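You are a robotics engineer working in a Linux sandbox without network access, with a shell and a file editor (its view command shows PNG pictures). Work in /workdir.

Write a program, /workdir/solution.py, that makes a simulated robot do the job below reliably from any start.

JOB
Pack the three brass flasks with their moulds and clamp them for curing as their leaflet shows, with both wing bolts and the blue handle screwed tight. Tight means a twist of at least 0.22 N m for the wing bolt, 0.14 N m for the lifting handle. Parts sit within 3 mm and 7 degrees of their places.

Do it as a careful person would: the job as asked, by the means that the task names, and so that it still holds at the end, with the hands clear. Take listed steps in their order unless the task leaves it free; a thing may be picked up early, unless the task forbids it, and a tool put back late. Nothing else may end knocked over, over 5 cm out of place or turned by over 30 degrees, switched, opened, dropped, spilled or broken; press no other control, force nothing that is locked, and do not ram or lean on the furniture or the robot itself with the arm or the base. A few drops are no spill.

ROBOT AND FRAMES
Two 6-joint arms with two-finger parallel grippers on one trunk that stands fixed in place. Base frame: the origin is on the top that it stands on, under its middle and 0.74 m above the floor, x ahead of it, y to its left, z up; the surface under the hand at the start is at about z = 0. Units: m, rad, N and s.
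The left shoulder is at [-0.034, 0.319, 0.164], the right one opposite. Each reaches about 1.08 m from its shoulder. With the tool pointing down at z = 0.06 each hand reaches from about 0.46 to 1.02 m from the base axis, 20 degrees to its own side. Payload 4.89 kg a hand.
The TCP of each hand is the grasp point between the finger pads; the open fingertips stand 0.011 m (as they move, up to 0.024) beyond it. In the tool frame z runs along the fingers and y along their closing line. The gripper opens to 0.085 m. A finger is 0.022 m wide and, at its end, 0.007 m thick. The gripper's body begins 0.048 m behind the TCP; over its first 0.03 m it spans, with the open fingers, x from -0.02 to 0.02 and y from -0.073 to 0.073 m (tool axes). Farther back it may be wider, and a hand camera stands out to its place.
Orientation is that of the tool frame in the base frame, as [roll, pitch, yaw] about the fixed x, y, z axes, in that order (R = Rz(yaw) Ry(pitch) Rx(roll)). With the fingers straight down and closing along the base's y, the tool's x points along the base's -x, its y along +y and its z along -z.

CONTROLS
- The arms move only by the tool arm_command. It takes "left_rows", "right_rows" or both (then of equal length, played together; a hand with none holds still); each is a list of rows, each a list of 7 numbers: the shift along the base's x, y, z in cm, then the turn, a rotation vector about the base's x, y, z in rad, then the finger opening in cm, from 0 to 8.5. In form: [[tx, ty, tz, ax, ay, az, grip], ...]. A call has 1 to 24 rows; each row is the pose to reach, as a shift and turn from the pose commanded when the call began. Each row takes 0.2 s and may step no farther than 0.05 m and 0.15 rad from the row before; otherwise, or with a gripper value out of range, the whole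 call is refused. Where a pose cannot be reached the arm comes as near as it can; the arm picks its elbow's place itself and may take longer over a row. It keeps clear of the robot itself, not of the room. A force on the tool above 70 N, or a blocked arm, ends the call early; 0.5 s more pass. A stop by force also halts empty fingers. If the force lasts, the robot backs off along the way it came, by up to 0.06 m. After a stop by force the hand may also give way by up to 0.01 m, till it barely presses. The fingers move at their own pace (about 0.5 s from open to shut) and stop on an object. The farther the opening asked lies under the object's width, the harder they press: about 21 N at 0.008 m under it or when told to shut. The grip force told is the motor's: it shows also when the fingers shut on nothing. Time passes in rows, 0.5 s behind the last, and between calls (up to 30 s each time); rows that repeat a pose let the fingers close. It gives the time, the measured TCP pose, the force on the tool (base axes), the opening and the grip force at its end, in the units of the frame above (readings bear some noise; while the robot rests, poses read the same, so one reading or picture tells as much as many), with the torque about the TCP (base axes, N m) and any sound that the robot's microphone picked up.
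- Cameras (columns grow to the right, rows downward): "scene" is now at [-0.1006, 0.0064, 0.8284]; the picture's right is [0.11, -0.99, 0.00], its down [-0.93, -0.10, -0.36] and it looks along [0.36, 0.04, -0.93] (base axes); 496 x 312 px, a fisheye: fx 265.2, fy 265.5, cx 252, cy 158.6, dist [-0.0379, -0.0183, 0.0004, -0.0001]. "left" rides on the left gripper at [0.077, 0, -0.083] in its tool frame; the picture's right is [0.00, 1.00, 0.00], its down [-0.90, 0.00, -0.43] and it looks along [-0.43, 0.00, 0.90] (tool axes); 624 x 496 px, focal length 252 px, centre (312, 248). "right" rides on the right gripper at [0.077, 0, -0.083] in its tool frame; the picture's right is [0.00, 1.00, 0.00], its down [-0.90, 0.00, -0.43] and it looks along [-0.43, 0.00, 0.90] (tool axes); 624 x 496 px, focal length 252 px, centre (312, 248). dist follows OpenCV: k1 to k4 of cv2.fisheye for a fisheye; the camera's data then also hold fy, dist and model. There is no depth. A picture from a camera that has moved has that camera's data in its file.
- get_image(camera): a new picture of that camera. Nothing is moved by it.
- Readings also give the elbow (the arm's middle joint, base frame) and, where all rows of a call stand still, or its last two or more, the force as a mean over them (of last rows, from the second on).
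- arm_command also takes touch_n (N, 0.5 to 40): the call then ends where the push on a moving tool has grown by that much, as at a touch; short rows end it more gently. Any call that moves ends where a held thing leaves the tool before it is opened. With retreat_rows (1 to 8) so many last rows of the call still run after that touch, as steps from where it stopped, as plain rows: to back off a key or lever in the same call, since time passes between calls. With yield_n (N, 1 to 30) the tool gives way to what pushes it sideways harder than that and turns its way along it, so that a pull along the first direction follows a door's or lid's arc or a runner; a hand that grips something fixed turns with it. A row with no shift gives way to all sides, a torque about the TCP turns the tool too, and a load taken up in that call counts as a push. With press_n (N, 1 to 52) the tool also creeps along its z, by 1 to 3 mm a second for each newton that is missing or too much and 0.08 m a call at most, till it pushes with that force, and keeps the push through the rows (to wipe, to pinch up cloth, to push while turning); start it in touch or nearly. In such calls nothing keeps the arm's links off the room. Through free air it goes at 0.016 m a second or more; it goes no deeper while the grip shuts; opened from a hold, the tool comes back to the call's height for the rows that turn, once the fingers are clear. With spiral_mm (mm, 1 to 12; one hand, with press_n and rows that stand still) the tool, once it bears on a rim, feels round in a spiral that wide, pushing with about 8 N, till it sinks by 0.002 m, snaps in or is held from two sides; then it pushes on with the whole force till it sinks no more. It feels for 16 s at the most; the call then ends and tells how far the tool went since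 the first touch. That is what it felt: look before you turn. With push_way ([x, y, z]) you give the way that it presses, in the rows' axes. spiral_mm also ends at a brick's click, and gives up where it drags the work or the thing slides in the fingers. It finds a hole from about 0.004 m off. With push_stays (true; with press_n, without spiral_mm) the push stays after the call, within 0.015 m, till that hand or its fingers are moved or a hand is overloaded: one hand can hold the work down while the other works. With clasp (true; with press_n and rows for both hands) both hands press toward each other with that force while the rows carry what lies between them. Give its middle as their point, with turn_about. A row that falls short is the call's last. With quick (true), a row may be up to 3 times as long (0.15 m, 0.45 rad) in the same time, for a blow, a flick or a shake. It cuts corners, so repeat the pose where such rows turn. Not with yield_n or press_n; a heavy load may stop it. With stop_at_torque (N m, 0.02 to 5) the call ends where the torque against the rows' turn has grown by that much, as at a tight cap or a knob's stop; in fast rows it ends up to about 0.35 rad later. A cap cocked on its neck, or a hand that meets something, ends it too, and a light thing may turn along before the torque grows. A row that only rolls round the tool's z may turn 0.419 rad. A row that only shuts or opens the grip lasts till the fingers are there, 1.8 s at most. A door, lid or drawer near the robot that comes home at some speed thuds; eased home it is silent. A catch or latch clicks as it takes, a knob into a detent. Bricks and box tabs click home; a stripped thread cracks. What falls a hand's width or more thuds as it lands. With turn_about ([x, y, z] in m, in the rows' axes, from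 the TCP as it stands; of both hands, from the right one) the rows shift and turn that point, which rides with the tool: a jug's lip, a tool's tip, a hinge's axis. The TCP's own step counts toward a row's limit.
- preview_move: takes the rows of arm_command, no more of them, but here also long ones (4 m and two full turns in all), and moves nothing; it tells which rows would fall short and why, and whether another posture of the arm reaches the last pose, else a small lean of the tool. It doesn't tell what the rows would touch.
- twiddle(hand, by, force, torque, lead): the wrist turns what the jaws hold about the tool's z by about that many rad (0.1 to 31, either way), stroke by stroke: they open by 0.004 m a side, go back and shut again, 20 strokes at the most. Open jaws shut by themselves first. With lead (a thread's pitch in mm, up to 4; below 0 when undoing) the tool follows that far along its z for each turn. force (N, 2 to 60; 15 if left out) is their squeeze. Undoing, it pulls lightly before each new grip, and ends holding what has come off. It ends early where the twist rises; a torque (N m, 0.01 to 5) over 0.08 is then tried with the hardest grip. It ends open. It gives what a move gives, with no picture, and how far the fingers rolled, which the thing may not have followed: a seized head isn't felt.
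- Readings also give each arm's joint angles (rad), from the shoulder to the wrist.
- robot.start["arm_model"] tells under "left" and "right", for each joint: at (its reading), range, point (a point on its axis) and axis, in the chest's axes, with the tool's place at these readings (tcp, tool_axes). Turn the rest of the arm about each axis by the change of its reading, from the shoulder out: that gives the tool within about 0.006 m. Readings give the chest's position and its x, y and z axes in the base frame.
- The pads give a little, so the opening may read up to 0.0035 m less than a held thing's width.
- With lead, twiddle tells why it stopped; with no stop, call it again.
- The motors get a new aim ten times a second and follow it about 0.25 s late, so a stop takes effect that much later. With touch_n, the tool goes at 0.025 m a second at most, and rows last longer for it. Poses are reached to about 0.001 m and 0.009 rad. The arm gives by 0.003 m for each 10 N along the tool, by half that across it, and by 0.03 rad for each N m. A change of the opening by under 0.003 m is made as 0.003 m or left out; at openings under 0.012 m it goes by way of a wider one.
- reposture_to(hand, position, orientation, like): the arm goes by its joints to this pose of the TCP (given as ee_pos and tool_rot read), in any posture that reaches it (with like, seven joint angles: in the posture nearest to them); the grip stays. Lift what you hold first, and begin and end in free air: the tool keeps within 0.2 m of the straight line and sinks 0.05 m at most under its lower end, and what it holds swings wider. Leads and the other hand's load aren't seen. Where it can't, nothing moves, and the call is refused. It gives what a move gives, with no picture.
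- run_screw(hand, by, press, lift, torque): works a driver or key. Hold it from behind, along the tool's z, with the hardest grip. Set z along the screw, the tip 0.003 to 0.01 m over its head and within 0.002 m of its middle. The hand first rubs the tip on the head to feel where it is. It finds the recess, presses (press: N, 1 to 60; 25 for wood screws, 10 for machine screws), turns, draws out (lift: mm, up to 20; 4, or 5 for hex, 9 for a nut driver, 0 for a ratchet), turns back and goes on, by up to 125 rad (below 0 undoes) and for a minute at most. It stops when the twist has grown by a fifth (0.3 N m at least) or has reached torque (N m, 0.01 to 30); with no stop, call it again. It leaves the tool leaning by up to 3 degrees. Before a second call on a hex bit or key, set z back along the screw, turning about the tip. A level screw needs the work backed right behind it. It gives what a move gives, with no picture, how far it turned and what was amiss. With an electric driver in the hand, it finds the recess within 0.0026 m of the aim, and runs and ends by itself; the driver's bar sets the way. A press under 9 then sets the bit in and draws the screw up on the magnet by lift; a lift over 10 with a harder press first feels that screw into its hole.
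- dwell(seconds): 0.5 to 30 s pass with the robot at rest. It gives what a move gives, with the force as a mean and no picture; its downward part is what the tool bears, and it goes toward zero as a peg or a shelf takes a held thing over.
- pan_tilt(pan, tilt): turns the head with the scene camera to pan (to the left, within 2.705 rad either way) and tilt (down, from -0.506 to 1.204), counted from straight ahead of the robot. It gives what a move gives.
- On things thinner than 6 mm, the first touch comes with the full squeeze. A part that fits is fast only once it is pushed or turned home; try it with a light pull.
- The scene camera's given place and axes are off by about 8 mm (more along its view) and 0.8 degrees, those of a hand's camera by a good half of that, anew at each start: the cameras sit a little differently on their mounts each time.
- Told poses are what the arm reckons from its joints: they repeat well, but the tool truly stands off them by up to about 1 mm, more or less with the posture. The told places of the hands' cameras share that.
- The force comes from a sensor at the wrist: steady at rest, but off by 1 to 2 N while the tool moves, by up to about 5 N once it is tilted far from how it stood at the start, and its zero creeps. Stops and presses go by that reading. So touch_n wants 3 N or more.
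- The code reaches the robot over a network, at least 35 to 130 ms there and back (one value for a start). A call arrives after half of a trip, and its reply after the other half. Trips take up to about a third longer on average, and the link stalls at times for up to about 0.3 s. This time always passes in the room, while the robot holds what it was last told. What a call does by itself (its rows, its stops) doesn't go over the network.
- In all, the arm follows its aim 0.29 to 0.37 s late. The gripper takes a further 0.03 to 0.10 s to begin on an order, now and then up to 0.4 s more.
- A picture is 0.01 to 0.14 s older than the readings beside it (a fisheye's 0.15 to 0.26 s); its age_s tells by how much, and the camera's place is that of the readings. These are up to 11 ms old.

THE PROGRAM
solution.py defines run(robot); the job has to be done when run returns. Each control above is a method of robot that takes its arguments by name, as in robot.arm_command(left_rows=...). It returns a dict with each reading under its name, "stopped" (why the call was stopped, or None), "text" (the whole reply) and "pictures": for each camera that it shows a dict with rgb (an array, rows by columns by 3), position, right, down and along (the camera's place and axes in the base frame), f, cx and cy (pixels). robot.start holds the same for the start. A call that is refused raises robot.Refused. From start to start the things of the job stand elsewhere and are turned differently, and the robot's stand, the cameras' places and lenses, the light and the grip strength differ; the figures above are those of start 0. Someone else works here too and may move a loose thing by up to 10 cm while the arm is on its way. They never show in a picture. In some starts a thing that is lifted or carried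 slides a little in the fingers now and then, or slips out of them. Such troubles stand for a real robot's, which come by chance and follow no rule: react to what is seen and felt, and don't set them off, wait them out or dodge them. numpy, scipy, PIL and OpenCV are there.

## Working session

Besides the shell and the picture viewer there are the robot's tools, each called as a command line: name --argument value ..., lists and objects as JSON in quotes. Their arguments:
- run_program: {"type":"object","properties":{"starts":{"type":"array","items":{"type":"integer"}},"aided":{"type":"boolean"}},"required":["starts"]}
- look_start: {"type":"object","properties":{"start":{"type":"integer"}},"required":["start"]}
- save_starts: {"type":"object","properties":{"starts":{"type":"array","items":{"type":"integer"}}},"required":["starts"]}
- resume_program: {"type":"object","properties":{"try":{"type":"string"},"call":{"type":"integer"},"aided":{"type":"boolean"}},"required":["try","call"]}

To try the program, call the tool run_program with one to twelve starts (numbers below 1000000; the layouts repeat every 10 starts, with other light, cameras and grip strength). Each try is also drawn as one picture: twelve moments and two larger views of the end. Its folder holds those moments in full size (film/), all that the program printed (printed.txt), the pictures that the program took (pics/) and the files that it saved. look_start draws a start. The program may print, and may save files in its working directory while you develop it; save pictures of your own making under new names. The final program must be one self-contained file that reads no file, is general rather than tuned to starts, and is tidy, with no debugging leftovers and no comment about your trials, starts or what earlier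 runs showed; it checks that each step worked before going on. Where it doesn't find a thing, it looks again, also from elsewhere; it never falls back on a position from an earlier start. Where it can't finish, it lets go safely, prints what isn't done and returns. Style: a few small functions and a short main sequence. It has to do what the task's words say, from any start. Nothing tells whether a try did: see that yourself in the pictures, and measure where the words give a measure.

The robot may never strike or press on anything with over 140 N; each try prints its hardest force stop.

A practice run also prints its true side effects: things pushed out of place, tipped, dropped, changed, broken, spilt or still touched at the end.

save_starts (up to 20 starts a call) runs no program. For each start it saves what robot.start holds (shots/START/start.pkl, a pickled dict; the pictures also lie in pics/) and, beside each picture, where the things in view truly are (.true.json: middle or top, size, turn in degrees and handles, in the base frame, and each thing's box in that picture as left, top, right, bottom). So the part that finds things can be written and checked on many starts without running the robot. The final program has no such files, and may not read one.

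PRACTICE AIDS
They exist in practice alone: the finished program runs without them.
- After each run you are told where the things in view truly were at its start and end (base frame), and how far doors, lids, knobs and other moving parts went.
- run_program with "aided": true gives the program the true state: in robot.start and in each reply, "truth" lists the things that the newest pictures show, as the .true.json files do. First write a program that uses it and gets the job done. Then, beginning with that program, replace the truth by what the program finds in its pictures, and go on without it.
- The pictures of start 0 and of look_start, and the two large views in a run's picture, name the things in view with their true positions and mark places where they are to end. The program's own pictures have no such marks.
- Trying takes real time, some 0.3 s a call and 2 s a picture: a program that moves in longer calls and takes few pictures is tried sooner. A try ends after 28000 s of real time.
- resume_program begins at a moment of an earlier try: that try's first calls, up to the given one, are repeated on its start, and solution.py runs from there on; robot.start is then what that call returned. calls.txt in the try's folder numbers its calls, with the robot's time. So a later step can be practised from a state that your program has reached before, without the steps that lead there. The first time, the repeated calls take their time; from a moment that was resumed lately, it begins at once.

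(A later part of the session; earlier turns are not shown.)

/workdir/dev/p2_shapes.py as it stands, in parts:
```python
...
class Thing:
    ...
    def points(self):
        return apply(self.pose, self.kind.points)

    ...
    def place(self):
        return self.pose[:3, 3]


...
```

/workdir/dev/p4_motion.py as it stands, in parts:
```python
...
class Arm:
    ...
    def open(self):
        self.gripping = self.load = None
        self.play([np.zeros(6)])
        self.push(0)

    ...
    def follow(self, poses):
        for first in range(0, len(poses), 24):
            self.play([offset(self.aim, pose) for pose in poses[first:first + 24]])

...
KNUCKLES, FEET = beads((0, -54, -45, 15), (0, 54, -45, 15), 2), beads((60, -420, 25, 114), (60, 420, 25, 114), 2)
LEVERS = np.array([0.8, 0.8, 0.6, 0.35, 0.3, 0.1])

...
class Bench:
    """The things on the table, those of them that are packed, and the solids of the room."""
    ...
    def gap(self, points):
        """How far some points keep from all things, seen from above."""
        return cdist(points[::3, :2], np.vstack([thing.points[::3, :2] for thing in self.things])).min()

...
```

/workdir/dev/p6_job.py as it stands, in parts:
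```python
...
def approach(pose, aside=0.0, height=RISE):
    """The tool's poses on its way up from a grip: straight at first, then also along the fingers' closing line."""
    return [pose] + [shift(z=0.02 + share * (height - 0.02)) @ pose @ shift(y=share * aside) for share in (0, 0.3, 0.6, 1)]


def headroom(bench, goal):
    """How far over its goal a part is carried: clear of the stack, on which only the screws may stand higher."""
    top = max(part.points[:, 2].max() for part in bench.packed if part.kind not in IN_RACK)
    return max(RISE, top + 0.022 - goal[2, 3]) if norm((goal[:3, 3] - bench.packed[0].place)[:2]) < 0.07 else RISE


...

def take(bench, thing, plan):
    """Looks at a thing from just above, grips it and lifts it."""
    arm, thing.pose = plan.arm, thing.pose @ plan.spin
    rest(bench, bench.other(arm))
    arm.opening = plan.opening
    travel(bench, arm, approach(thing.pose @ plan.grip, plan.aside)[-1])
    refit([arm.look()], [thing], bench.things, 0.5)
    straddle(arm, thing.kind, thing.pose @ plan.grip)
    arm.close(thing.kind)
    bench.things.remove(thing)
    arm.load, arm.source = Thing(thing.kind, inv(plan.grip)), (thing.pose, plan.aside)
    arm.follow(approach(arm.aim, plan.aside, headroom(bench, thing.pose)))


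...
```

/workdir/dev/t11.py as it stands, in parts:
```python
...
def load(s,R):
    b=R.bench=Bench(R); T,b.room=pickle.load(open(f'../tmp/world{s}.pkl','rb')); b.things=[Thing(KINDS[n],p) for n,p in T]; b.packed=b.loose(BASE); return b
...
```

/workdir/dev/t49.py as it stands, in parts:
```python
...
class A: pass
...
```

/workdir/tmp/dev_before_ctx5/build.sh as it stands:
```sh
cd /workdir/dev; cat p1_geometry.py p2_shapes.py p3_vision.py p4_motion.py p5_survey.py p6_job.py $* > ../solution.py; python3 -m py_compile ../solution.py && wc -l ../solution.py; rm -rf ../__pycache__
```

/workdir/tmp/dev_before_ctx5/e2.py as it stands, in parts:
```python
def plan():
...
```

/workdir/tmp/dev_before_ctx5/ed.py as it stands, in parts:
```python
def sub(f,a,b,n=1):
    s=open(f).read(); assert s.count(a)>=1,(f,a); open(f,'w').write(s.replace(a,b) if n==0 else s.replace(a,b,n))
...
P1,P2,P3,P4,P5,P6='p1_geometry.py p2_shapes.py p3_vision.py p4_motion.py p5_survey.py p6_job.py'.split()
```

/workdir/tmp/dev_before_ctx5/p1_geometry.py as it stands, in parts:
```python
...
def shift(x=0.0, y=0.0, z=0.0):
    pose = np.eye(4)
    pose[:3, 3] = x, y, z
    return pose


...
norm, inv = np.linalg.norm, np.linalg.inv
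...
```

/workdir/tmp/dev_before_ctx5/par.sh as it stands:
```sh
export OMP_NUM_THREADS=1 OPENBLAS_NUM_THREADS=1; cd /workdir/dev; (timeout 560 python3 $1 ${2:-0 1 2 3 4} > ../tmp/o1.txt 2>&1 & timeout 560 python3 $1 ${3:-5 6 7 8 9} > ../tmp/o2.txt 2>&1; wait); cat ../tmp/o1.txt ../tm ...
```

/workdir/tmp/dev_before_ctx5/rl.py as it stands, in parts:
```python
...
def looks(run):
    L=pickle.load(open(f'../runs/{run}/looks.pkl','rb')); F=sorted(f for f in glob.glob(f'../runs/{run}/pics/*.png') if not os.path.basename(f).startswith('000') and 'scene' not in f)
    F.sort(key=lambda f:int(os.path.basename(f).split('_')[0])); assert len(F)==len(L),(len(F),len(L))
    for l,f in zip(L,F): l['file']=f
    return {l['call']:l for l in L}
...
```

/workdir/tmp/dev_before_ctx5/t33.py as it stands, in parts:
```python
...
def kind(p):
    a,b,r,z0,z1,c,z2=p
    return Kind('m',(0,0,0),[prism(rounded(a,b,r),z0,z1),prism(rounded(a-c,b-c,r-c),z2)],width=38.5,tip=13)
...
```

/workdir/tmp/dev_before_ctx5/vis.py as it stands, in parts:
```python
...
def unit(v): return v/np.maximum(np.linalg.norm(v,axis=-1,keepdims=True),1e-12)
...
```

resume_program --try "028_start5" --call 78 --aided true

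```text
start 5: the program ran to its end; ended at 212 s after 55 calls; force stops 0; side effects: none; picture: runs/030_start5/film.png
truly, at the start (base frame, m): flask clamp base middle [0.265, -0.161, 0.031], turned -86.0 degrees; lower flask half middle [0.207, -0.016, 0.015], turned -77.0 degrees; bridge mould middle [0.313, 0.092, 0.013], turned -88.0 degrees; upper flask half middle [0.23, -0.306, 0.009], turned -92.0 degrees; flask lid middle [0.136, -0.303, 0.006], turned -98.0 degrees; lower flask half middle [0.32, -0.007, 0.015], turned -90.0 degrees; bridge mould middle [0.388, 0.135, 0.013], turned -91.0 degrees; upper flask half middle [0.319, -0.31, 0.009], turned -104.0 degrees; flask lid middle [0.295, -0.427, 0.006], turned -57.0 degrees; lower flask half middle [0.393, 0.005, 0.015], turned -99.0 degrees; bridge mould middle [0.127, -0.008, 0.013], turned -118.0 degrees; upper flask half middle [0.466, -0.072, 0.009], turned -86.0 degrees; flask lid middle [0.457, -0.212, 0.006], turned -98.0 degrees; pressure plate middle [0.361, -0.15, 0.01], turned -74.0 degrees; clamp spring middle [0.472, 0.028, 0.013], turned -88.0 degrees; clamp spring middle [0.467, 0.128, 0.013], turned -101.0 degrees
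truly, at the end (base frame, m): flask clamp base middle [0.265, -0.161, 0.031], turned -86.0 degrees; lower flask half middle [0.207, -0.016, 0.015], turned -77.0 degrees; upper flask half middle [0.23, -0.306, 0.009], turned -92.0 degrees; flask lid middle [0.137, -0.304, 0.006], turned -98.0 degrees; lower flask half middle [0.32, -0.007, 0.015], turned -90.0 degrees; flask lid middle [0.295, -0.427, 0.006], turned -57.0 degrees; bridge mould middle [0.127, -0.008, 0.013], turned -118.0 degrees; flask lid middle [0.457, -0.212, 0.006], turned -98.0 degrees; pressure plate middle [0.361, -0.15, 0.01], turned -74.0 degrees; wing bolt middle [0.42, -0.317, 0.081], turned 33.0 degrees; wing bolt middle [0.478, -0.404, 0.081], turned 33.0 degrees; lifting handle middle [0.45, -0.359, 0.056], turned -56.0 degrees; bolt rack middle [0.45, -0.359, 0.017], turned -56.0 degrees
Done.
```

```bash
cd /workdir/runs; cat 030_start5/log.txt | cut -c1-200
```

```text
  81  164.7 refit 0.5 lid+0 s 0.79 moved [ 1.2 -2.2  0.7] err [-0.1 -1.1  0. ] yaw -0.4 tilt 0
  85  170.0 0 closed [([136.0, -303.0, 6.0], 0, -98.0)] [0.1 0.5 0.7]
  88  171.9 lifted [([135.0, -303.0, 16.0], 0, -98.0)] [-0.3  0.4 -3.4]
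  90  172.8 lifted [([135.0, -303.0, 24.0], 0, -98.0)] [ 0.3  0.2 -3.5]
  92  173.8 lifted [([135.0, -303.0, 30.0], 1, -98.0)] [ 0.2  0.1 -8.7]
  94  174.9 lifted [([138.0, -303.0, 40.0], 15, -98.0)] [ 3.6  0.8 -9.6]
  96  175.9 lifted [([137.0, -303.0, 49.0], 27, -98.0)] [ 3.2  1.4 -7.4]
  98  176.8 lifted [([137.0, -302.0, 59.0], 30, -98.0)] [ 2.2  1.9 -5.1]
 100  177.8 lifted [([137.0, -302.0, 66.0], 31, -98.0)] [ 1.7  1.5 -4.7]
 106  187.8 put_back left 
 108  189.2 refit 0.5 lid+0 s 0.81 moved [0.  1.5 0.1] err [-0.  -0.6  0. ] yaw -0.2 tilt 0
 112  194.7 0.012 closed [([136.0, -302.0, 6.0], 0, -98.0)] [-0.7  1.4  2.2]
 115  196.5 lifted [([144.0, -293.0, 16.0], 0, -98.0)] [ 0.2  0.7 -2.7]
 117  197.5 lifted [([144.0, -293.0, 23.0], 0, -98.0)] [ 0.2  0.6 -3.2]
 119  198.5 lifted [([144.0, -293.0, 32.0], 0, -98.0)] [ 0.1  0.8 -3.2]
 121  199.4 lifted [([144.0, -293.0, 40.0], 0, -98.0)] [ 0.2  0.4 -3.1]
 123  200.4 lifted [([144.0, -293.0, 48.0], 0, -98.0)] [ 0.3  0.3 -3.2]
 125  201.4 lifted [([144.0, -293.0, 55.0], 0, -98.0)] [-0.3  0.5 -3.2]
 127  202.3 lifted [([144.0, -293.0, 64.0], 0, -98.0)] [ 0.1  0.4 -3.4]
 133  212.2 put_back left 
 133  212.2 end
```

```bash
cd /workdir/dev; cat > t54.py <<'EOF'
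from t49 import *
for s in range(10):
    T,room=pickle.load(open(f'../tmp/world{s}.pkl','rb')); things=[Thing(KINDS[n],p) for n,p in T]; out=[]
    for t in things:
        d=norm(t.points[:,:2]-[.06,-.42],axis=1)
        if d.min()<.125:
            b=A(); b.things=[x for x in things if x is not t]
            off=max(0,.108-d.min())*unit(t.points[d.argmin(),:2]-[.06,-.42])
            out.append('%s at %s d %.0f gap %.0f -> %.0f'%(t.kind.name,(t.place[:2]*1000).round(),d.min()*1000,Bench.gap(b,t.points)*1000,Bench.gap(b,t.points+[*off,0])*1000))
    print(s,out)
L=looks('028_start20'); l=L[145]; print(l['tool'][:3,3])
EOF
python3 t54.py
```

```text
0 []
1 []
2 ['lid at [ 141. -300.] d 99 gap 53 -> 48']
3 []
4 []
5 ['lid at [ 136. -304.] d 94 gap 43 -> 35']
6 ['upper half at [ 191. -494.] d 115 gap 36 -> 36']
7 ['upper half at [ 175. -327.] d 103 gap 67 -> 67']
8 []
9 []
[ 0.2 -0.5  0.1]
```

```bash
cd /workdir/dev; cat > e24.py <<'EOF'
from ed import *
sub(P6,'''def take(bench, thing, plan):''','''def clear_of_feet(thing):
    """The shift that draws a part out from under the overhang at the foot of either arm."""
    ways = (thing.points[:, None, :2] - FEET[:, :2]).reshape(-1, 2)
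    way = ways[norm(ways, axis=1).argmin()]
    return shift(*unit(way) * max(OVERHANG - norm(way), 0))


def take(bench, thing, plan):''')
sub(P6,'''    arm.load, arm.source = Thing(thing.kind, inv(plan.grip)), (thing.pose, plan.aside)
    arm.follow(approach(arm.aim, plan.aside, headroom(bench, thing.pose)))''','''    away = clear_of_feet(thing)
    arm.load, arm.source = Thing(thing.kind, inv(plan.grip)), (away @ thing.pose, plan.aside)
    arm.follow(approach(away @ arm.aim, plan.aside, headroom(bench, thing.pose)))''')
sub(P4,'''LEVERS =''','''OVERHANG = 0.106
LEVERS =''')
EOF
python3 e24.py; bash par.sh t11.py 2>&1 | cut -c1-330; bash build.sh hooks.py
```

```text
0 ok t 473 cpu 25 rv7 low yel upp-32x-12 lid+16x-12(12) low blu upp lid+8 low pin-8 upp lid pre-48 spr spr han+8(6) turn:l sv180,120,60 win side-90 win+24 side-90 turn:l turn:l turn:l
1 ok t 417 cpu 21 rv4 low yel-8 upp lid+8 low blu upp lid+8 low pin upp lid pre+24 spr spr han(3) turn:l sv180,120,60 win side-90 win+24 side-90 turn:l turn:l turn:l
2 ok t 421 cpu 23 rv4 low+8^ yel upp lid-32 low blu upp lid+16 low pin upp lid pre spr spr han+8(6) turn:l sv180,120,60 win+8 side-90 win+32 side-90 turn:l turn:l turn:l
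Looking again: the lid had to be slid out of a cramped place.
3 ok t 454 cpu 37 rv7 low yel-8 upp lid+8 low blu-8 upp lid low pin upp DRAWl[0.045 0.026 0.   ] yaw7 tilt15 lid pre spr spr han+8(6) turn:l sv180,120,60 win side-90 win+24 side-120 turn:l turn:l turn:l
4 ok t 427 cpu 22 rv4 low yel upp+16 lid+16 low blu upp lid+8 low pin-8 upp lid pre spr+8 spr han+8(5) turn:l sv180,120,60 win side-90 win+24 side-120 turn:l turn:l turn:l
5 ok t 431 cpu 22 rv4 low yel upp lid+16 low blu upp lid low pin+40(3) upp lid pre-16 spr spr han(3) turn:l sv180,120,60 win side-90 win+16 side-120 turn:l turn:l turn:l
Looking again: the upper half had to be slid out of a cramped place.
6 ok t 573 cpu 68 rv8 low yel upp-24 lidR low blu upp lidR-24 low pin DRAWr[0.052 0.    0.   ] yaw4 tilt30 upp+24(8) lid+8 pre spr+8 spr hanR(3) turn:l sv120,60,180 winR side+120 winR+24 side-60 turn:l turn:r turn:l
Looking again: the lid had to be slid out of a cramped place.
7 ok t 455 cpu 43 rv7 low-24 yel upp+8 lid low blu upp lid low pin upp DRAWl[0.045 0.026 0.   ] yaw40 tilt30 lid+8 pre+8 spr spr han+8(5) turn:l sv180,120,60 win side-90 win+24 side-120 turn:l turn:l turn:l
8 ok t 437 cpu 24 rv7 low+16 yel upp lid+16s(7) low blu upp lid low pin upp lid+8 pre-32 spr spr han+8(6) turn:l sv180,120,60 win side-90 win+24 side-120 turn:l turn:l turn:l
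9 ok t 430 cpu 22 rv4 low+32x12 yel upp lid-40x-12(4) low blu upp lid low pin upp lid pre spr spr han+8(5) turn:l sv180,120,60 win side-90 win+24 side-90 turn:l turn:l turn:l
1561 ../solution.py
```

run_program --starts '[14,18,19,21,22,23,24,25,26,27,28,29]' --aided true

```text
start 14: the program ran to its end; ended at 1936 s after 1007 calls; force stops 0; side effects: none; picture: runs/031_start14/film.png
truly, at the start (base frame, m): flask clamp base middle [0.258, -0.157, 0.031], turned -91.0 degrees; lower flask half middle [0.161, -0.101, 0.015], turned -90.0 degrees; bridge mould middle [0.439, 0.028, 0.013], turned -80.0 degrees; upper flask half middle [0.185, -0.312, 0.009], turned -84.0 degrees; flask lid middle [0.261, -0.456, 0.006], turned -97.0 degrees; lower flask half middle [0.253, 0.006, 0.015], turned -88.0 degrees; bridge mould middle [0.409, 0.109, 0.013], turned -89.0 degrees; upper flask half middle [0.334, -0.312, 0.009], turned -91.0 degrees; flask lid middle [0.345, -0.451, 0.006], turned -92.0 degrees; lower flask half middle [0.365, 0.004, 0.015], turned -99.0 degrees; bridge mould middle [0.168, 0.08, 0.013], turned -96.0 degrees; upper flask half middle [0.46, -0.119, 0.009], turned -88.0 degrees; flask lid middle [0.483, -0.229, 0.006], turned -90.0 degrees; pressure plate middle [0.384, -0.153, 0.01], turned -96.0 degrees; clamp spring middle [0.446, -0.035, 0.013], turned -92.0 degrees; clamp spring middle [0.462, 0.133, 0.013], turned -78.0 degrees
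truly, at the end (base frame, m): flask clamp base middle [0.258, -0.157, 0.031], turned -91.0 degrees; lower flask half middle [0.26, -0.159, 0.112], turned -92.0 degrees; upper flask half middle [0.258, -0.158, 0.039], turned -91.0 degrees; flask lid middle [0.259, -0.157, 0.051], turned -91.0 degrees; lower flask half middle [0.259, -0.158, 0.026], turned -91.0 degrees; upper flask half middle [0.261, -0.158, 0.125], turned -92.0 degrees; flask lid middle [0.259, -0.158, 0.094], turned -92.0 degrees; lower flask half middle [0.258, -0.158, 0.069], turned -92.0 degrees; upper flask half middle [0.258, -0.158, 0.082], turned -92.0 degrees; flask lid middle [0.26, -0.158, 0.137], turned -91.0 degrees; pressure plate middle [0.259, -0.157, 0.151], turned -91.0 degrees; clamp spring middle [0.257, -0.217, 0.168], turned -98.0 degrees; clamp spring middle [0.259, -0.097, 0.168], turned -80.0 degrees; wing bolt middle [0.259, -0.097, 0.135], turned -1.0 degrees; wing bolt middle [0.415, -0.348, 0.041], turned 47.0 degrees; lifting handle middle [0.259, -0.157, 0.177], turned -49.0 degrees
Looking again: the yellow mould is not between the fingers.
Looking again: the yellow mould is not between the fingers.
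Looking again: the pressure plate is not where it should be.
Looking again: the spring does not go into its place.
Looking again: the wing bolt is not between the fingers.
Looking again: the wing bolt is not to be found.
Looking again: the wing bolt is not to be found.
Looking again: the wing bolt is not to be found.
Looking again: the wing bolt is not to be found.
Looking again: the wing bolt is not to be found.
Looking again: the wing bolt is not to be found.
Looking again: the wing bolt is not to be found.
Stopped: too many mishaps in one step. Not in place: wing bolt. In place but not tight: wing bolt.

start 18: the program ran to its end; ended at 1006 s after 626 calls; force stops 0; side effects: none; picture: runs/031_start18/film.png
truly, at the start (base frame, m): flask clamp base middle [0.312, -0.159, 0.031], turned -91.0 degrees; lower flask half middle [0.142, -0.046, 0.015], turned -100.0 degrees; bridge mould middle [0.419, 0.046, 0.013], turned -84.0 degrees; upper flask half middle [0.191, -0.273, 0.009], turned -60.0 degrees; flask lid middle [0.266, -0.429, 0.006], turned -92.0 degrees; lower flask half middle [0.22, -0.022, 0.015], turned -99.0 degrees; bridge mould middle [0.41, 0.134, 0.013], turned -77.0 degrees; upper flask half middle [0.325, -0.297, 0.009], turned -86.0 degrees; flask lid middle [0.405, -0.405, 0.006], turned -98.0 degrees; lower flask half middle [0.396, -0.05, 0.015], turned -89.0 degrees; bridge mould middle [0.22, 0.085, 0.013], turned -68.0 degrees; upper flask half middle [0.472, -0.063, 0.009], turned -87.0 degrees; flask lid middle [0.48, -0.214, 0.006], turned -82.0 degrees; pressure plate middle [0.4, -0.188, 0.01], turned -96.0 degrees; clamp spring middle [0.501, 0.013, 0.013], turned -79.0 degrees; clamp spring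 middle [0.488, 0.099, 0.013], turned -100.0 degrees
truly, at the end (base frame, m): flask clamp base middle [0.312, -0.159, 0.031], turned -91.0 degrees; lower flask half middle [0.312, -0.159, 0.026], turned -91.0 degrees; upper flask half middle [0.312, -0.16, 0.039], turned -92.0 degrees; flask lid middle [0.313, -0.161, 0.137], turned -92.0 degrees; lower flask half middle [0.312, -0.16, 0.069], turned -92.0 degrees; upper flask half middle [0.313, -0.16, 0.082], turned -92.0 degrees; flask lid middle [0.312, -0.16, 0.051], turned -92.0 degrees; lower flask half middle [0.312, -0.161, 0.112], turned -92.0 degrees; upper flask half middle [0.313, -0.161, 0.125], turned -92.0 degrees; flask lid middle [0.313, -0.16, 0.094], turned -92.0 degrees; pressure plate middle [0.312, -0.16, 0.151], turned -91.0 degrees; clamp spring middle [0.31, -0.219, 0.168], turned -80.0 degrees; clamp spring middle [0.313, -0.1, 0.168], turned -100.0 degrees; wing bolt middle [0.313, -0.099, 0.128], turned -71.0 degrees; wing bolt middle [0.311, -0.219, 0.128], turned -69.0 degrees; lifting handle middle [0.312, -0.16, 0.177], turned -94.0 degrees
Done.

start 19: the program ran to its end; ended at 1012 s after 653 calls; force stops 0; side effects: none; picture: runs/031_start19/film.png
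truly, at the start (base frame, m): flask clamp base middle [0.263, -0.154, 0.031], turned -100.0 degrees; lower flask half middle [0.142, -0.019, 0.015], turned -98.0 degrees; bridge mould middle [0.311, 0.116, 0.013], turned -80.0 degrees; upper flask half middle [0.198, -0.314, 0.009], turned -103.0 degrees; flask lid middle [0.216, -0.447, 0.006], turned -114.0 degrees; lower flask half middle [0.278, 0.0, 0.015], turned -77.0 degrees; bridge mould middle [0.42, 0.116, 0.013], turned -102.0 degrees; upper flask half middle [0.309, -0.311, 0.009], turned -91.0 degrees; flask lid middle [0.313, -0.44, 0.006], turned -99.0 degrees; lower flask half middle [0.383, 0.0, 0.015], turned -78.0 degrees; bridge mould middle [0.184, 0.111, 0.013], turned -57.0 degrees; upper flask half middle [0.471, -0.157, 0.009], turned -96.0 degrees; flask lid middle [0.491, -0.278, 0.006], turned -87.0 degrees; pressure plate middle [0.4, -0.143, 0.01], turned -84.0 degrees; clamp spring middle [0.511, -0.065, 0.013], turned -83.0 degrees; clamp spring middle [0.453, -0.031, 0.013], turned -62.0 degrees
truly, at the end (base frame, m): flask clamp base middle [0.263, -0.154, 0.031], turned -99.0 degrees; lower flask half middle [0.263, -0.155, 0.112], turned -101.0 degrees; upper flask half middle [0.263, -0.154, 0.039], turned -100.0 degrees; flask lid middle [0.263, -0.155, 0.051], turned -100.0 degrees; lower flask half middle [0.263, -0.154, 0.026], turned -100.0 degrees; upper flask half middle [0.263, -0.154, 0.082], turned -100.0 degrees; flask lid middle [0.263, -0.155, 0.094], turned -100.0 degrees; lower flask half middle [0.263, -0.154, 0.069], turned -100.0 degrees; upper flask half middle [0.263, -0.155, 0.125], turned -101.0 degrees; flask lid middle [0.263, -0.155, 0.137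], turned -100.0 degrees; pressure plate middle [0.263, -0.155, 0.151], turned -99.0 degrees; clamp spring middle [0.272, -0.096, 0.168], turned -101.0 degrees; clamp spring middle [0.253, -0.214, 0.168], turned -77.0 degrees; wing bolt middle [0.273, -0.095, 0.128], turned -66.0 degrees; wing bolt middle [0.253, -0.213, 0.128], turned -76.0 degrees; lifting handle middle [0.263, -0.155, 0.177], turned -88.0 degrees
Looking again: the lower half is not where it should be.
Done.

start 21: the program ran to its end; ended at 983 s after 611 calls; force stops 0; side effects: none; picture: runs/031_start21/film.png
truly, at the start (base frame, m): flask clamp base middle [0.268, -0.152, 0.031], turned -92.0 degrees; lower flask half middle [0.18, -0.043, 0.015], turned -93.0 degrees; bridge mould middle [0.329, 0.103, 0.013], turned -98.0 degrees; upper flask half middle [0.142, -0.266, 0.009], turned -108.0 degrees; flask lid middle [0.242, -0.438, 0.006], turned -111.0 degrees; lower flask half middle [0.266, -0.003, 0.015], turned -78.0 degrees; bridge mould middle [0.403, 0.129, 0.013], turned -107.0 degrees; upper flask half middle [0.347, -0.329, 0.009], turned -98.0 degrees; flask lid middle [0.367, -0.461, 0.006], turned -75.0 degrees; lower flask half middle [0.394, 0.005, 0.015], turned -86.0 degrees; bridge mould middle [0.164, 0.087, 0.013], turned -69.0 degrees; upper flask half middle [0.462, -0.081, 0.009], turned -89.0 degrees; flask lid middle [0.465, -0.217, 0.006], turned -77.0 degrees; pressure plate middle [0.364, -0.148, 0.01], turned -97.0 degrees; clamp spring middle [0.473, 0.013, 0.013], turned -81.0 degrees; clamp spring middle [0.494, 0.081, 0.013], turned -112.0 degrees
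truly, at the end (base frame, m): flask clamp base middle [0.268, -0.152, 0.031], turned -92.0 degrees; lower flask half middle [0.268, -0.153, 0.112], turned -92.0 degrees; upper flask half middle [0.268, -0.153, 0.039], turned -92.0 degrees; flask lid middle [0.268, -0.152, 0.137], turned -92.0 degrees; lower flask half middle [0.268, -0.152, 0.026], turned -92.0 degrees; upper flask half middle [0.268, -0.153, 0.082], turned -92.0 degrees; flask lid middle [0.268, -0.152, 0.051], turned -92.0 degrees; lower flask half middle [0.268, -0.153, 0.069], turned -93.0 degrees; upper flask half middle [0.268, -0.153, 0.125], turned -92.0 degrees; flask lid middle [0.268, -0.152, 0.094], turned -92.0 degrees; pressure plate middle [0.267, -0.152, 0.151], turned -92.0 degrees; clamp spring middle [0.265, -0.211, 0.168], turned -89.0 degrees; clamp spring middle [0.269, -0.092, 0.168], turned -119.0 degrees; wing bolt middle [0.269, -0.092, 0.128], turned -81.0 degrees; wing bolt middle [0.266, -0.212, 0.128], turned -75.0 degrees; lifting handle middle [0.267, -0.152, 0.177], turned -87.0 degrees
Done.

start 22: the program ran to its end; ended at 734 s after 435 calls; force stops 0; side effects: none; picture: runs/031_start22/film.png
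truly, at the start (base frame, m): flask clamp base middle [0.254, -0.151, 0.031], turned -108.0 degrees; lower flask half middle [0.24, 0.003, 0.015], turned -110.0 degrees; bridge mould middle [0.344, 0.12, 0.013], turned -96.0 degrees; upper flask half middle [0.251, -0.294, 0.009], turned -88.0 degrees; flask lid middle [0.141, -0.298, 0.006], turned -113.0 degrees; lower flask half middle [0.343, 0.007, 0.015], turned -92.0 degrees; bridge mould middle [0.408, 0.122, 0.013], turned -74.0 degrees; upper flask half middle [0.331, -0.321, 0.009], turned -102.0 degrees; flask lid middle [0.227, -0.454, 0.006], turned -119.0 degrees; lower flask half middle [0.408, -0.005, 0.015], turned -89.0 degrees; bridge mould middle [0.147, 0.037, 0.013], turned -100.0 degrees; upper flask half middle [0.477, -0.086, 0.009], turned -91.0 degrees; flask lid middle [0.472, -0.234, 0.006], turned -92.0 degrees; pressure plate middle [0.41, -0.198, 0.01], turned -89.0 degrees; clamp spring middle [0.413, -0.088, 0.013], turned -83.0 degrees; clamp spring middle [0.483, 0.072, 0.013], turned -71.0 degrees
truly, at the end (base frame, m): flask clamp base middle [0.254, -0.151, 0.031], turned -108.0 degrees; lower flask half middle [0.256, -0.153, 0.112], turned -110.0 degrees; upper flask half middle [0.255, -0.151, 0.039], turned -108.0 degrees; flask lid middle [0.256, -0.152, 0.094], turned -108.0 degrees; lower flask half middle [0.255, -0.151, 0.026], turned -108.0 degrees; upper flask half middle [0.257, -0.153, 0.125], turned -110.0 degrees; flask lid middle [0.255, -0.151, 0.051], turned -108.0 degrees; lower flask half middle [0.255, -0.151, 0.069], turned -108.0 degrees; upper flask half middle [0.255, -0.151, 0.082], turned -108.0 degrees; flask lid middle [0.258, -0.153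, 0.137], turned -110.0 degrees; pressure plate middle [0.258, -0.153, 0.151], turned -109.0 degrees; clamp spring middle [0.403, -0.066, 0.01], turned -156.0 degrees; clamp spring middle [0.238, -0.21, 0.168], turned -38.0 degrees; wing bolt middle [0.469, -0.351, 0.081], turned -11.0 degrees; wing bolt middle [0.449, -0.453, 0.081], turned -11.0 degrees; lifting handle middle [0.461, -0.402, 0.056], turned -101.0 degrees
Looking again: the spring is not between the fingers.
Looking again: the spring is not where it should be.
Looking again: the spring is not where it should be.
Looking again: the spring is not where it should be.
Looking again: the spring is not where it should be.
Looking again: the spring is not where it should be.
Looking again: the spring is not where it should be.
Looking again: the spring is not where it should be.
Looking again: the spring is not where it should be.
Stopped: too many mishaps in one step. Not in place: handle, spring, wing bolt, wing bolt. In place but not tight: nothing.

start 23: the program ran to its end; ended at 1117 s after 631 calls; force stops 0; side effects: none; picture: runs/031_start23/film.png
truly, at the start (base frame, m): flask clamp base middle [0.286, -0.16, 0.031], turned -92.0 degrees; lower flask half middle [0.192, -0.033, 0.015], turned -111.0 degrees; bridge mould middle [0.341, 0.121, 0.013], turned -77.0 degrees; upper flask half middle [0.129, -0.171, 0.009], turned -87.0 degrees; flask lid middle [0.229, -0.435, 0.006], turned -83.0 degrees; lower flask half middle [0.276, -0.011, 0.015], turned -83.0 degrees; bridge mould middle [0.409, 0.107, 0.013], turned -101.0 degrees; upper flask half middle [0.367, -0.319, 0.009], turned -57.0 degrees; flask lid middle [0.33, -0.446, 0.006], turned -75.0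 degrees; lower flask half middle [0.389, 0.003, 0.015], turned -93.0 degrees; bridge mould middle [0.237, 0.145, 0.013], turned -74.0 degrees; upper flask half middle [0.487, -0.098, 0.009], turned -90.0 degrees; flask lid middle [0.486, -0.222, 0.006], turned -91.0 degrees; pressure plate middle [0.409, -0.17, 0.01], turned -87.0 degrees; clamp spring middle [0.454, -0.014, 0.013], turned -90.0 degrees; clamp spring middle [0.453, 0.031, 0.013], turned -82.0 degrees
truly, at the end (base frame, m): flask clamp base middle [0.287, -0.16, 0.031], turned -92.0 degrees; lower flask half middle [0.287, -0.16, 0.069], turned -92.0 degrees; upper flask half middle [0.287, -0.161, 0.082], turned -92.0 degrees; flask lid middle [0.287, -0.161, 0.137], turned -92.0 degrees; lower flask half middle [0.287, -0.161, 0.026], turned -92.0 degrees; upper flask half middle [0.286, -0.161, 0.039], turned -92.0 degrees; flask lid middle [0.286, -0.161, 0.051], turned -92.0 degrees; lower flask half middle [0.287, -0.16, 0.112], turned -92.0 degrees; upper flask half middle [0.287, -0.16, 0.125], turned -93.0 degrees; flask lid middle [0.287, -0.16, 0.094], turned -92.0 degrees; pressure plate middle [0.287, -0.16, 0.151], turned -92.0 degrees; clamp spring middle [0.285, -0.22, 0.168], turned -94.0 degrees; clamp spring middle [0.289, -0.1, 0.168], turned -68.0 degrees; wing bolt middle [0.289, -0.1, 0.128], turned -64.0 degrees; wing bolt middle [0.285, -0.22, 0.128], turned -66.0 degrees; lifting handle middle [0.287, -0.16, 0.177], turned -105.0 degrees
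Looking again: the lid had to be slid out of a cramped place.
Done.

start 24: the program ran to its end; ended at 1356 s after 761 calls; force stops 0; side effects: none; picture: runs/031_start24/film.png
truly, at the start (base frame, m): flask clamp base middle [0.258, -0.157, 0.031], turned -91.0 degrees; lower flask half middle [0.161, -0.101, 0.015], turned -90.0 degrees; bridge mould middle [0.439, 0.028, 0.013], turned -80.0 degrees; upper flask half middle [0.185, -0.312, 0.009], turned -84.0 degrees; flask lid middle [0.261, -0.456, 0.006], turned -97.0 degrees; lower flask half middle [0.253, 0.006, 0.015], turned -88.0 degrees; bridge mould middle [0.409, 0.109, 0.013], turned -89.0 degrees; upper flask half middle [0.334, -0.312, 0.009], turned -91.0 degrees; flask lid middle [0.345, -0.451, 0.006], turned -92.0 degrees; lower flask half middle [0.365, 0.004, 0.015], turned -99.0 degrees; bridge mould middle [0.168, 0.08, 0.013], turned -96.0 degrees; upper flask half middle [0.46, -0.119, 0.009], turned -88.0 degrees; flask lid middle [0.483, -0.229, 0.006], turned -90.0 degrees; pressure plate middle [0.384, -0.153, 0.01], turned -96.0 degrees; clamp spring middle [0.446, -0.035, 0.013], turned -92.0 degrees; clamp spring middle [0.462, 0.133, 0.013], turned -78.0 degrees
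truly, at the end (base frame, m): flask clamp base middle [0.258, -0.157, 0.031], turned -91.0 degrees; lower flask half middle [0.258, -0.158, 0.069], turned -92.0 degrees; upper flask half middle [0.259, -0.158, 0.039], turned -92.0 degrees; flask lid middle [0.259, -0.157, 0.051], turned -92.0 degrees; lower flask half middle [0.259, -0.158, 0.026], turned -91.0 degrees; upper flask half middle [0.26, -0.157, 0.125], turned -93.0 degrees; flask lid middle [0.259, -0.157, 0.094], turned -92.0 degrees; lower flask half middle [0.26, -0.157, 0.112], turned -93.0 degrees; upper flask half middle [0.258, -0.158, 0.082], turned -92.0 degrees; flask lid middle [0.259, -0.157, 0.137], turned -93.0 degrees; pressure plate middle [0.258, -0.158, 0.151], turned -91.0 degrees; clamp spring middle [0.259, -0.098, 0.168], turned -98.0 degrees; clamp spring middle [0.257, -0.217, 0.168], turned -97.0 degrees; wing bolt middle [0.259, -0.097, 0.128], turned -58.0 degrees; wing bolt middle [0.257, -0.217, 0.128], turned -74.0 degrees; lifting handle middle [0.258, -0.158, 0.177], turned -50.0 degrees
Looking again: the lower half is not where it should be.
Looking again: the pressure plate lies askew.
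Done.

start 25: the program ran to its end; ended at 1069 s after 667 calls; force stops 0; side effects: none; picture: runs/031_start25/film.png
truly, at the start (base frame, m): flask clamp base middle [0.265, -0.161, 0.031], turned -86.0 degrees; lower flask half middle [0.207, -0.016, 0.015], turned -77.0 degrees; bridge mould middle [0.313, 0.092, 0.013], turned -88.0 degrees; upper flask half middle [0.23, -0.306, 0.009], turned -92.0 degrees; flask lid middle [0.136, -0.303, 0.006], turned -98.0 degrees; lower flask half middle [0.32, -0.007, 0.015], turned -90.0 degrees; bridge mould middle [0.388, 0.135, 0.013], turned -91.0 degrees; upper flask half middle [0.319, -0.31, 0.009], turned -104.0 degrees; flask lid middle [0.295, -0.427, 0.006], turned -57.0 degrees; lower flask half middle [0.393, 0.005, 0.015], turned -99.0 degrees; bridge mould middle [0.127, -0.008, 0.013], turned -118.0 degrees; upper flask half middle [0.466, -0.072, 0.009], turned -86.0 degrees; flask lid middle [0.457, -0.212, 0.006], turned -98.0 degrees; pressure plate middle [0.361, -0.15, 0.01], turned -74.0 degrees; clamp spring middle [0.472, 0.028, 0.013], turned -88.0 degrees; clamp spring middle [0.467, 0.128, 0.013], turned -101.0 degrees
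truly, at the end (base frame, m): flask clamp base middle [0.265, -0.161, 0.031], turned -86.0 degrees; lower flask half middle [0.265, -0.161, 0.069], turned -87.0 degrees; upper flask half middle [0.265, -0.161, 0.082], turned -87.0 degrees; flask lid middle [0.265, -0.161, 0.051], turned -87.0 degrees; lower flask half middle [0.265, -0.162, 0.112], turned -87.0 degrees; upper flask half middle [0.265, -0.161, 0.039], turned -87.0 degrees; flask lid middle [0.265, -0.161, 0.137], turned -87.0 degrees; lower flask half middle [0.265, -0.161, 0.026], turned -87.0 degrees; upper flask half middle [0.265, -0.161, 0.125], turned -87.0 degrees; flask lid middle [0.265, -0.162, 0.094], turned -87.0 degrees; pressure plate middle [0.265, -0.16, 0.151], turned -86.0 degrees; clamp spring middle [0.261, -0.101, 0.168], turned -81.0 degrees; clamp spring middle [0.268, -0.22, 0.168], turned -96.0 degrees; wing bolt middle [0.261, -0.101, 0.128], turned -63.0 degrees; wing bolt middle [0.269, -0.22, 0.127], turned -93.0 degrees; lifting handle middle [0.265, -0.16, 0.177], turned -48.0 degrees
Looking again: the lid is not between the fingers.
Looking again: the fingers met something beside the spring.
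Done.

start 26: the program ran to its end; ended at 1308 s after 747 calls; force stops 0; side effects: none; picture: runs/031_start26/film.png
truly, at the start (base frame, m): flask clamp base middle [0.286, -0.361, 0.031], turned -80.0 degrees; lower flask half middle [0.18, -0.294, 0.015], turned -97.0 degrees; bridge mould middle [0.325, -0.092, 0.013], turned -106.0 degrees; upper flask half middle [0.192, -0.491, 0.009], turned -86.0 degrees; flask lid middle [0.18, -0.648, 0.006], turned -74.0 degrees; lower flask half middle [0.281, -0.205, 0.015], turned -104.0 degrees; bridge mould middle [0.442, -0.088, 0.013], turned -96.0 degrees; upper flask half middle [0.277, -0.511, 0.009], turned -84.0 degrees; flask lid middle [0.308, -0.626, 0.006], turned -101.0 degrees; lower flask half middle [0.384, -0.199, 0.015], turned -88.0 degrees; bridge mould middle [0.15, -0.17, 0.013], turned -109.0 degrees; upper flask half middle [0.473, -0.291, 0.009], turned -90.0 degrees; flask lid middle [0.488, -0.413, 0.006], turned -84.0 degrees; pressure plate middle [0.399, -0.361, 0.01], turned -87.0 degrees; clamp spring middle [0.476, -0.209, 0.013], turned -98.0 degrees; clamp spring middle [0.467, -0.163, 0.013], turned -82.0 degrees
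truly, at the end (base frame, m): flask clamp base middle [0.286, -0.361, 0.031], turned -80.0 degrees; lower flask half middle [0.286, -0.362, 0.069], turned -80.0 degrees; upper flask half middle [0.286, -0.362, 0.125], turned -81.0 degrees; flask lid middle [0.285, -0.361, 0.051], turned -80.0 degrees; lower flask half middle [0.286, -0.362, 0.026], turned -80.0 degrees; upper flask half middle [0.286, -0.362, 0.039], turned -81.0 degrees; flask lid middle [0.286, -0.363, 0.094], turned -81.0 degrees; lower flask half middle [0.286, -0.362, 0.112], turned -80.0 degrees; upper flask half middle [0.286, -0.362, 0.082], turned -80.0 degrees; flask lid middle [0.286, -0.361, 0.137], turned -80.0 degrees; pressure plate middle [0.286, -0.361, 0.151], turned -80.0 degrees; clamp spring middle [0.296, -0.42, 0.168], turned -89.0 degrees; clamp spring middle [0.275, -0.302, 0.168], turned -71.0 degrees; wing bolt middle [0.275, -0.302, 0.128], turned -57.0 degrees; wing bolt middle [0.296, -0.42, 0.128], turned -80.0 degrees; lifting handle middle [0.286, -0.361, 0.177], turned -92.0 degrees
Looking again: the blue mould is not where it should be.
Looking again: the upper half had to be slid out of a cramped place.
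Looking again: the pressure plate lies askew.
Done.

start 27: the program ran to its end; ended at 1045 s after 638 calls; force stops 0; side effects: none; picture: runs/031_start27/film.png
truly, at the start (base frame, m): flask clamp base middle [0.297, -0.155, 0.031], turned -77.0 degrees; lower flask half middle [0.118, -0.057, 0.015], turned -64.0 degrees; bridge mould middle [0.364, 0.131, 0.013], turned -87.0 degrees; upper flask half middle [0.175, -0.325, 0.009], turned -119.0 degrees; flask lid middle [0.209, -0.465, 0.006], turned -109.0 degrees; lower flask half middle [0.327, 0.001, 0.015], turned -113.0 degrees; bridge mould middle [0.433, 0.113, 0.013], turned -95.0 degrees; upper flask half middle [0.307, -0.313, 0.009], turned -84.0 degrees; flask lid middle [0.317, -0.428, 0.006], turned -108.0 degrees; lower flask half middle [0.415, -0.004, 0.015], turned -88.0 degrees; bridge mould middle [0.206, 0.126, 0.013], turned -73.0 degrees; upper flask half middle [0.475, -0.109, 0.009], turned -89.0 degrees; flask lid middle [0.465, -0.227, 0.006], turned -93.0 degrees; pressure plate middle [0.397, -0.194, 0.01], turned -95.0 degrees; clamp spring middle [0.48, -0.018, 0.013], turned -124.0 degrees; clamp spring middle [0.479, 0.035, 0.013], turned -86.0 degrees
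truly, at the end (base frame, m): flask clamp base middle [0.297, -0.155, 0.031], turned -77.0 degrees; lower flask half middle [0.297, -0.155, 0.026], turned -78.0 degrees; upper flask half middle [0.297, -0.155, 0.039], turned -78.0 degrees; flask lid middle [0.298, -0.156, 0.137], turned -77.0 degrees; lower flask half middle [0.297, -0.155, 0.069], turned -77.0 degrees; upper flask half middle [0.297, -0.156, 0.125], turned -78.0 degrees; flask lid middle [0.298, -0.155, 0.051], turned -77.0 degrees; lower flask half middle [0.298, -0.156, 0.112], turned -78.0 degrees; upper flask half middle [0.297, -0.156, 0.082], turned -77.0 degrees; flask lid middle [0.298, -0.155, 0.094], turned -78.0 degrees; pressure plate middle [0.297, -0.155, 0.151], turned -78.0 degrees; clamp spring middle [0.31, -0.213, 0.168], turned -98.0 degrees; clamp spring middle [0.284, -0.096, 0.168], turned -99.0 degrees; wing bolt middle [0.284, -0.096, 0.128], turned -50.0 degrees; wing bolt middle [0.31, -0.213, 0.128], turned -32.0 degrees; lifting handle middle [0.297, -0.155, 0.177], turned -70.0 degrees
Looking again: the lid had to be slid out of a cramped place.
Done.

start 28: the program ran to its end; ended at 1001 s after 631 calls; force stops 0; side effects: none; picture: runs/031_start28/film.png
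truly, at the start (base frame, m): flask clamp base middle [0.312, -0.159, 0.031], turned -91.0 degrees; lower flask half middle [0.142, -0.046, 0.015], turned -100.0 degrees; bridge mould middle [0.419, 0.046, 0.013], turned -84.0 degrees; upper flask half middle [0.191, -0.273, 0.009], turned -60.0 degrees; flask lid middle [0.266, -0.429, 0.006], turned -92.0 degrees; lower flask half middle [0.22, -0.022, 0.015], turned -99.0 degrees; bridge mould middle [0.41, 0.134, 0.013], turned -77.0 degrees; upper flask half middle [0.325, -0.297, 0.009], turned -86.0 degrees; flask lid middle [0.405, -0.405, 0.006], turned -98.0 degrees; lower flask half middle [0.396, -0.05, 0.015], turned -89.0 degrees; bridge mould middle [0.22, 0.085, 0.013], turned -68.0 degrees; upper flask half middle [0.472, -0.063, 0.009], turned -87.0 degrees; flask lid middle [0.48, -0.214, 0.006], turned -82.0 degrees; pressure plate middle [0.4, -0.188, 0.01], turned -96.0 degrees; clamp spring middle [0.501, 0.013, 0.013], turned -79.0 degrees; clamp spring middle [0.488, 0.099, 0.013], turned -100.0 degrees
truly, at the end (base frame, m): flask clamp base middle [0.312, -0.159, 0.031], turned -91.0 degrees; lower flask half middle [0.312, -0.158, 0.026], turned -91.0 degrees; upper flask half middle [0.312, -0.158, 0.039], turned -91.0 degrees; flask lid middle [0.314, -0.159, 0.137], turned -91.0 degrees; lower flask half middle [0.312, -0.159, 0.069], turned -91.0 degrees; upper flask half middle [0.312, -0.159, 0.082], turned -91.0 degrees; flask lid middle [0.312, -0.158, 0.051], turned -91.0 degrees; lower flask half middle [0.314, -0.158, 0.112], turned -91.0 degrees; upper flask half middle [0.314, -0.158, 0.125], turned -91.0 degrees; flask lid middle [0.313, -0.158, 0.094], turned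 -91.0 degrees; pressure plate middle [0.312, -0.159, 0.151], turned -91.0 degrees; clamp spring middle [0.31, -0.219, 0.168], turned -66.0 degrees; clamp spring middle [0.314, -0.099, 0.168], turned -100.0 degrees; wing bolt middle [0.313, -0.099, 0.128], turned -62.0 degrees; wing bolt middle [0.311, -0.219, 0.128], turned -92.0 degrees; lifting handle middle [0.312, -0.159, 0.177], turned -100.0 degrees
Done.

start 29: the program ran to its end; ended at 508 s after 275 calls; force stops 0; side effects: none; picture: runs/031_start29/film.png
truly, at the start (base frame, m): flask clamp base middle [0.263, -0.154, 0.031], turned -100.0 degrees; lower flask half middle [0.142, -0.019, 0.015], turned -98.0 degrees; bridge mould middle [0.311, 0.116, 0.013], turned -80.0 degrees; upper flask half middle [0.198, -0.314, 0.009], turned -103.0 degrees; flask lid middle [0.216, -0.447, 0.006], turned -114.0 degrees; lower flask half middle [0.278, 0.0, 0.015], turned -77.0 degrees; bridge mould middle [0.42, 0.116, 0.013], turned -102.0 degrees; upper flask half middle [0.309, -0.311, 0.009], turned -91.0 degrees; flask lid middle [0.313, -0.44, 0.006], turned -99.0 degrees; lower flask half middle [0.383, 0.0, 0.015], turned -78.0 degrees; bridge mould middle [0.184, 0.111, 0.013], turned -57.0 degrees; upper flask half middle [0.471, -0.157, 0.009], turned -96.0 degrees; flask lid middle [0.491, -0.278, 0.006], turned -87.0 degrees; pressure plate middle [0.4, -0.143, 0.01], turned -84.0 degrees; clamp spring middle [0.511, -0.065, 0.013], turned -83.0 degrees; clamp spring middle [0.453, -0.031, 0.013], turned -62.0 degrees
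truly, at the end (base frame, m): flask clamp base middle [0.263, -0.154, 0.031], turned -100.0 degrees; lower flask half middle [0.263, -0.155, 0.026], turned -100.0 degrees; upper flask half middle [0.263, -0.155, 0.039], turned -100.0 degrees; flask lid middle [0.263, -0.155, 0.051], turned -100.0 degrees; lower flask half middle [0.263, -0.154, 0.069], turned -100.0 degrees; bridge mould middle [0.473, 0.078, 0.019], turned -65.0 degrees; upper flask half middle [0.309, -0.311, 0.009], turned -91.0 degrees; flask lid middle [0.313, -0.44, 0.006], turned -99.0 degrees; lower flask half middle [0.381, -0.002, 0.015], turned -76.0 degrees; bridge mould middle [0.184, 0.111, 0.013], turned -57.0 degrees; upper flask half middle [0.471, -0.157, 0.009], turned -96.0 degrees; flask lid middle [0.491, -0.278, 0.006], turned -87.0 degrees; pressure plate middle [0.4, -0.143, 0.01], turned -84.0 degrees; clamp spring middle [0.511, -0.065, 0.013], turned -83.0 degrees; clamp spring middle [0.453, -0.031, 0.013], turned -62.0 degrees; wing bolt middle [0.398, -0.368, 0.081], turned 6.0 degrees
Looking again: the blue mould is not between the fingers.
Looking again: the blue mould is not where it should be.
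Looking again: the blue mould is not where it should be.
Looking again: the blue mould is not where it should be.
Looking again: there is no room to take the blue mould.
Looking again: the blue mould is not where it should be.
Looking again: the blue mould is not where it should be.
Looking again: the blue mould is not where it should be.
Stopped: too many mishaps in one step. Not in place: pressure plate, handle, blue mould, pink mould, upper half, lid, lower half, upper half, lid, spring, spring, wing bolt, wing bolt. In place but not tight: nothing.
```

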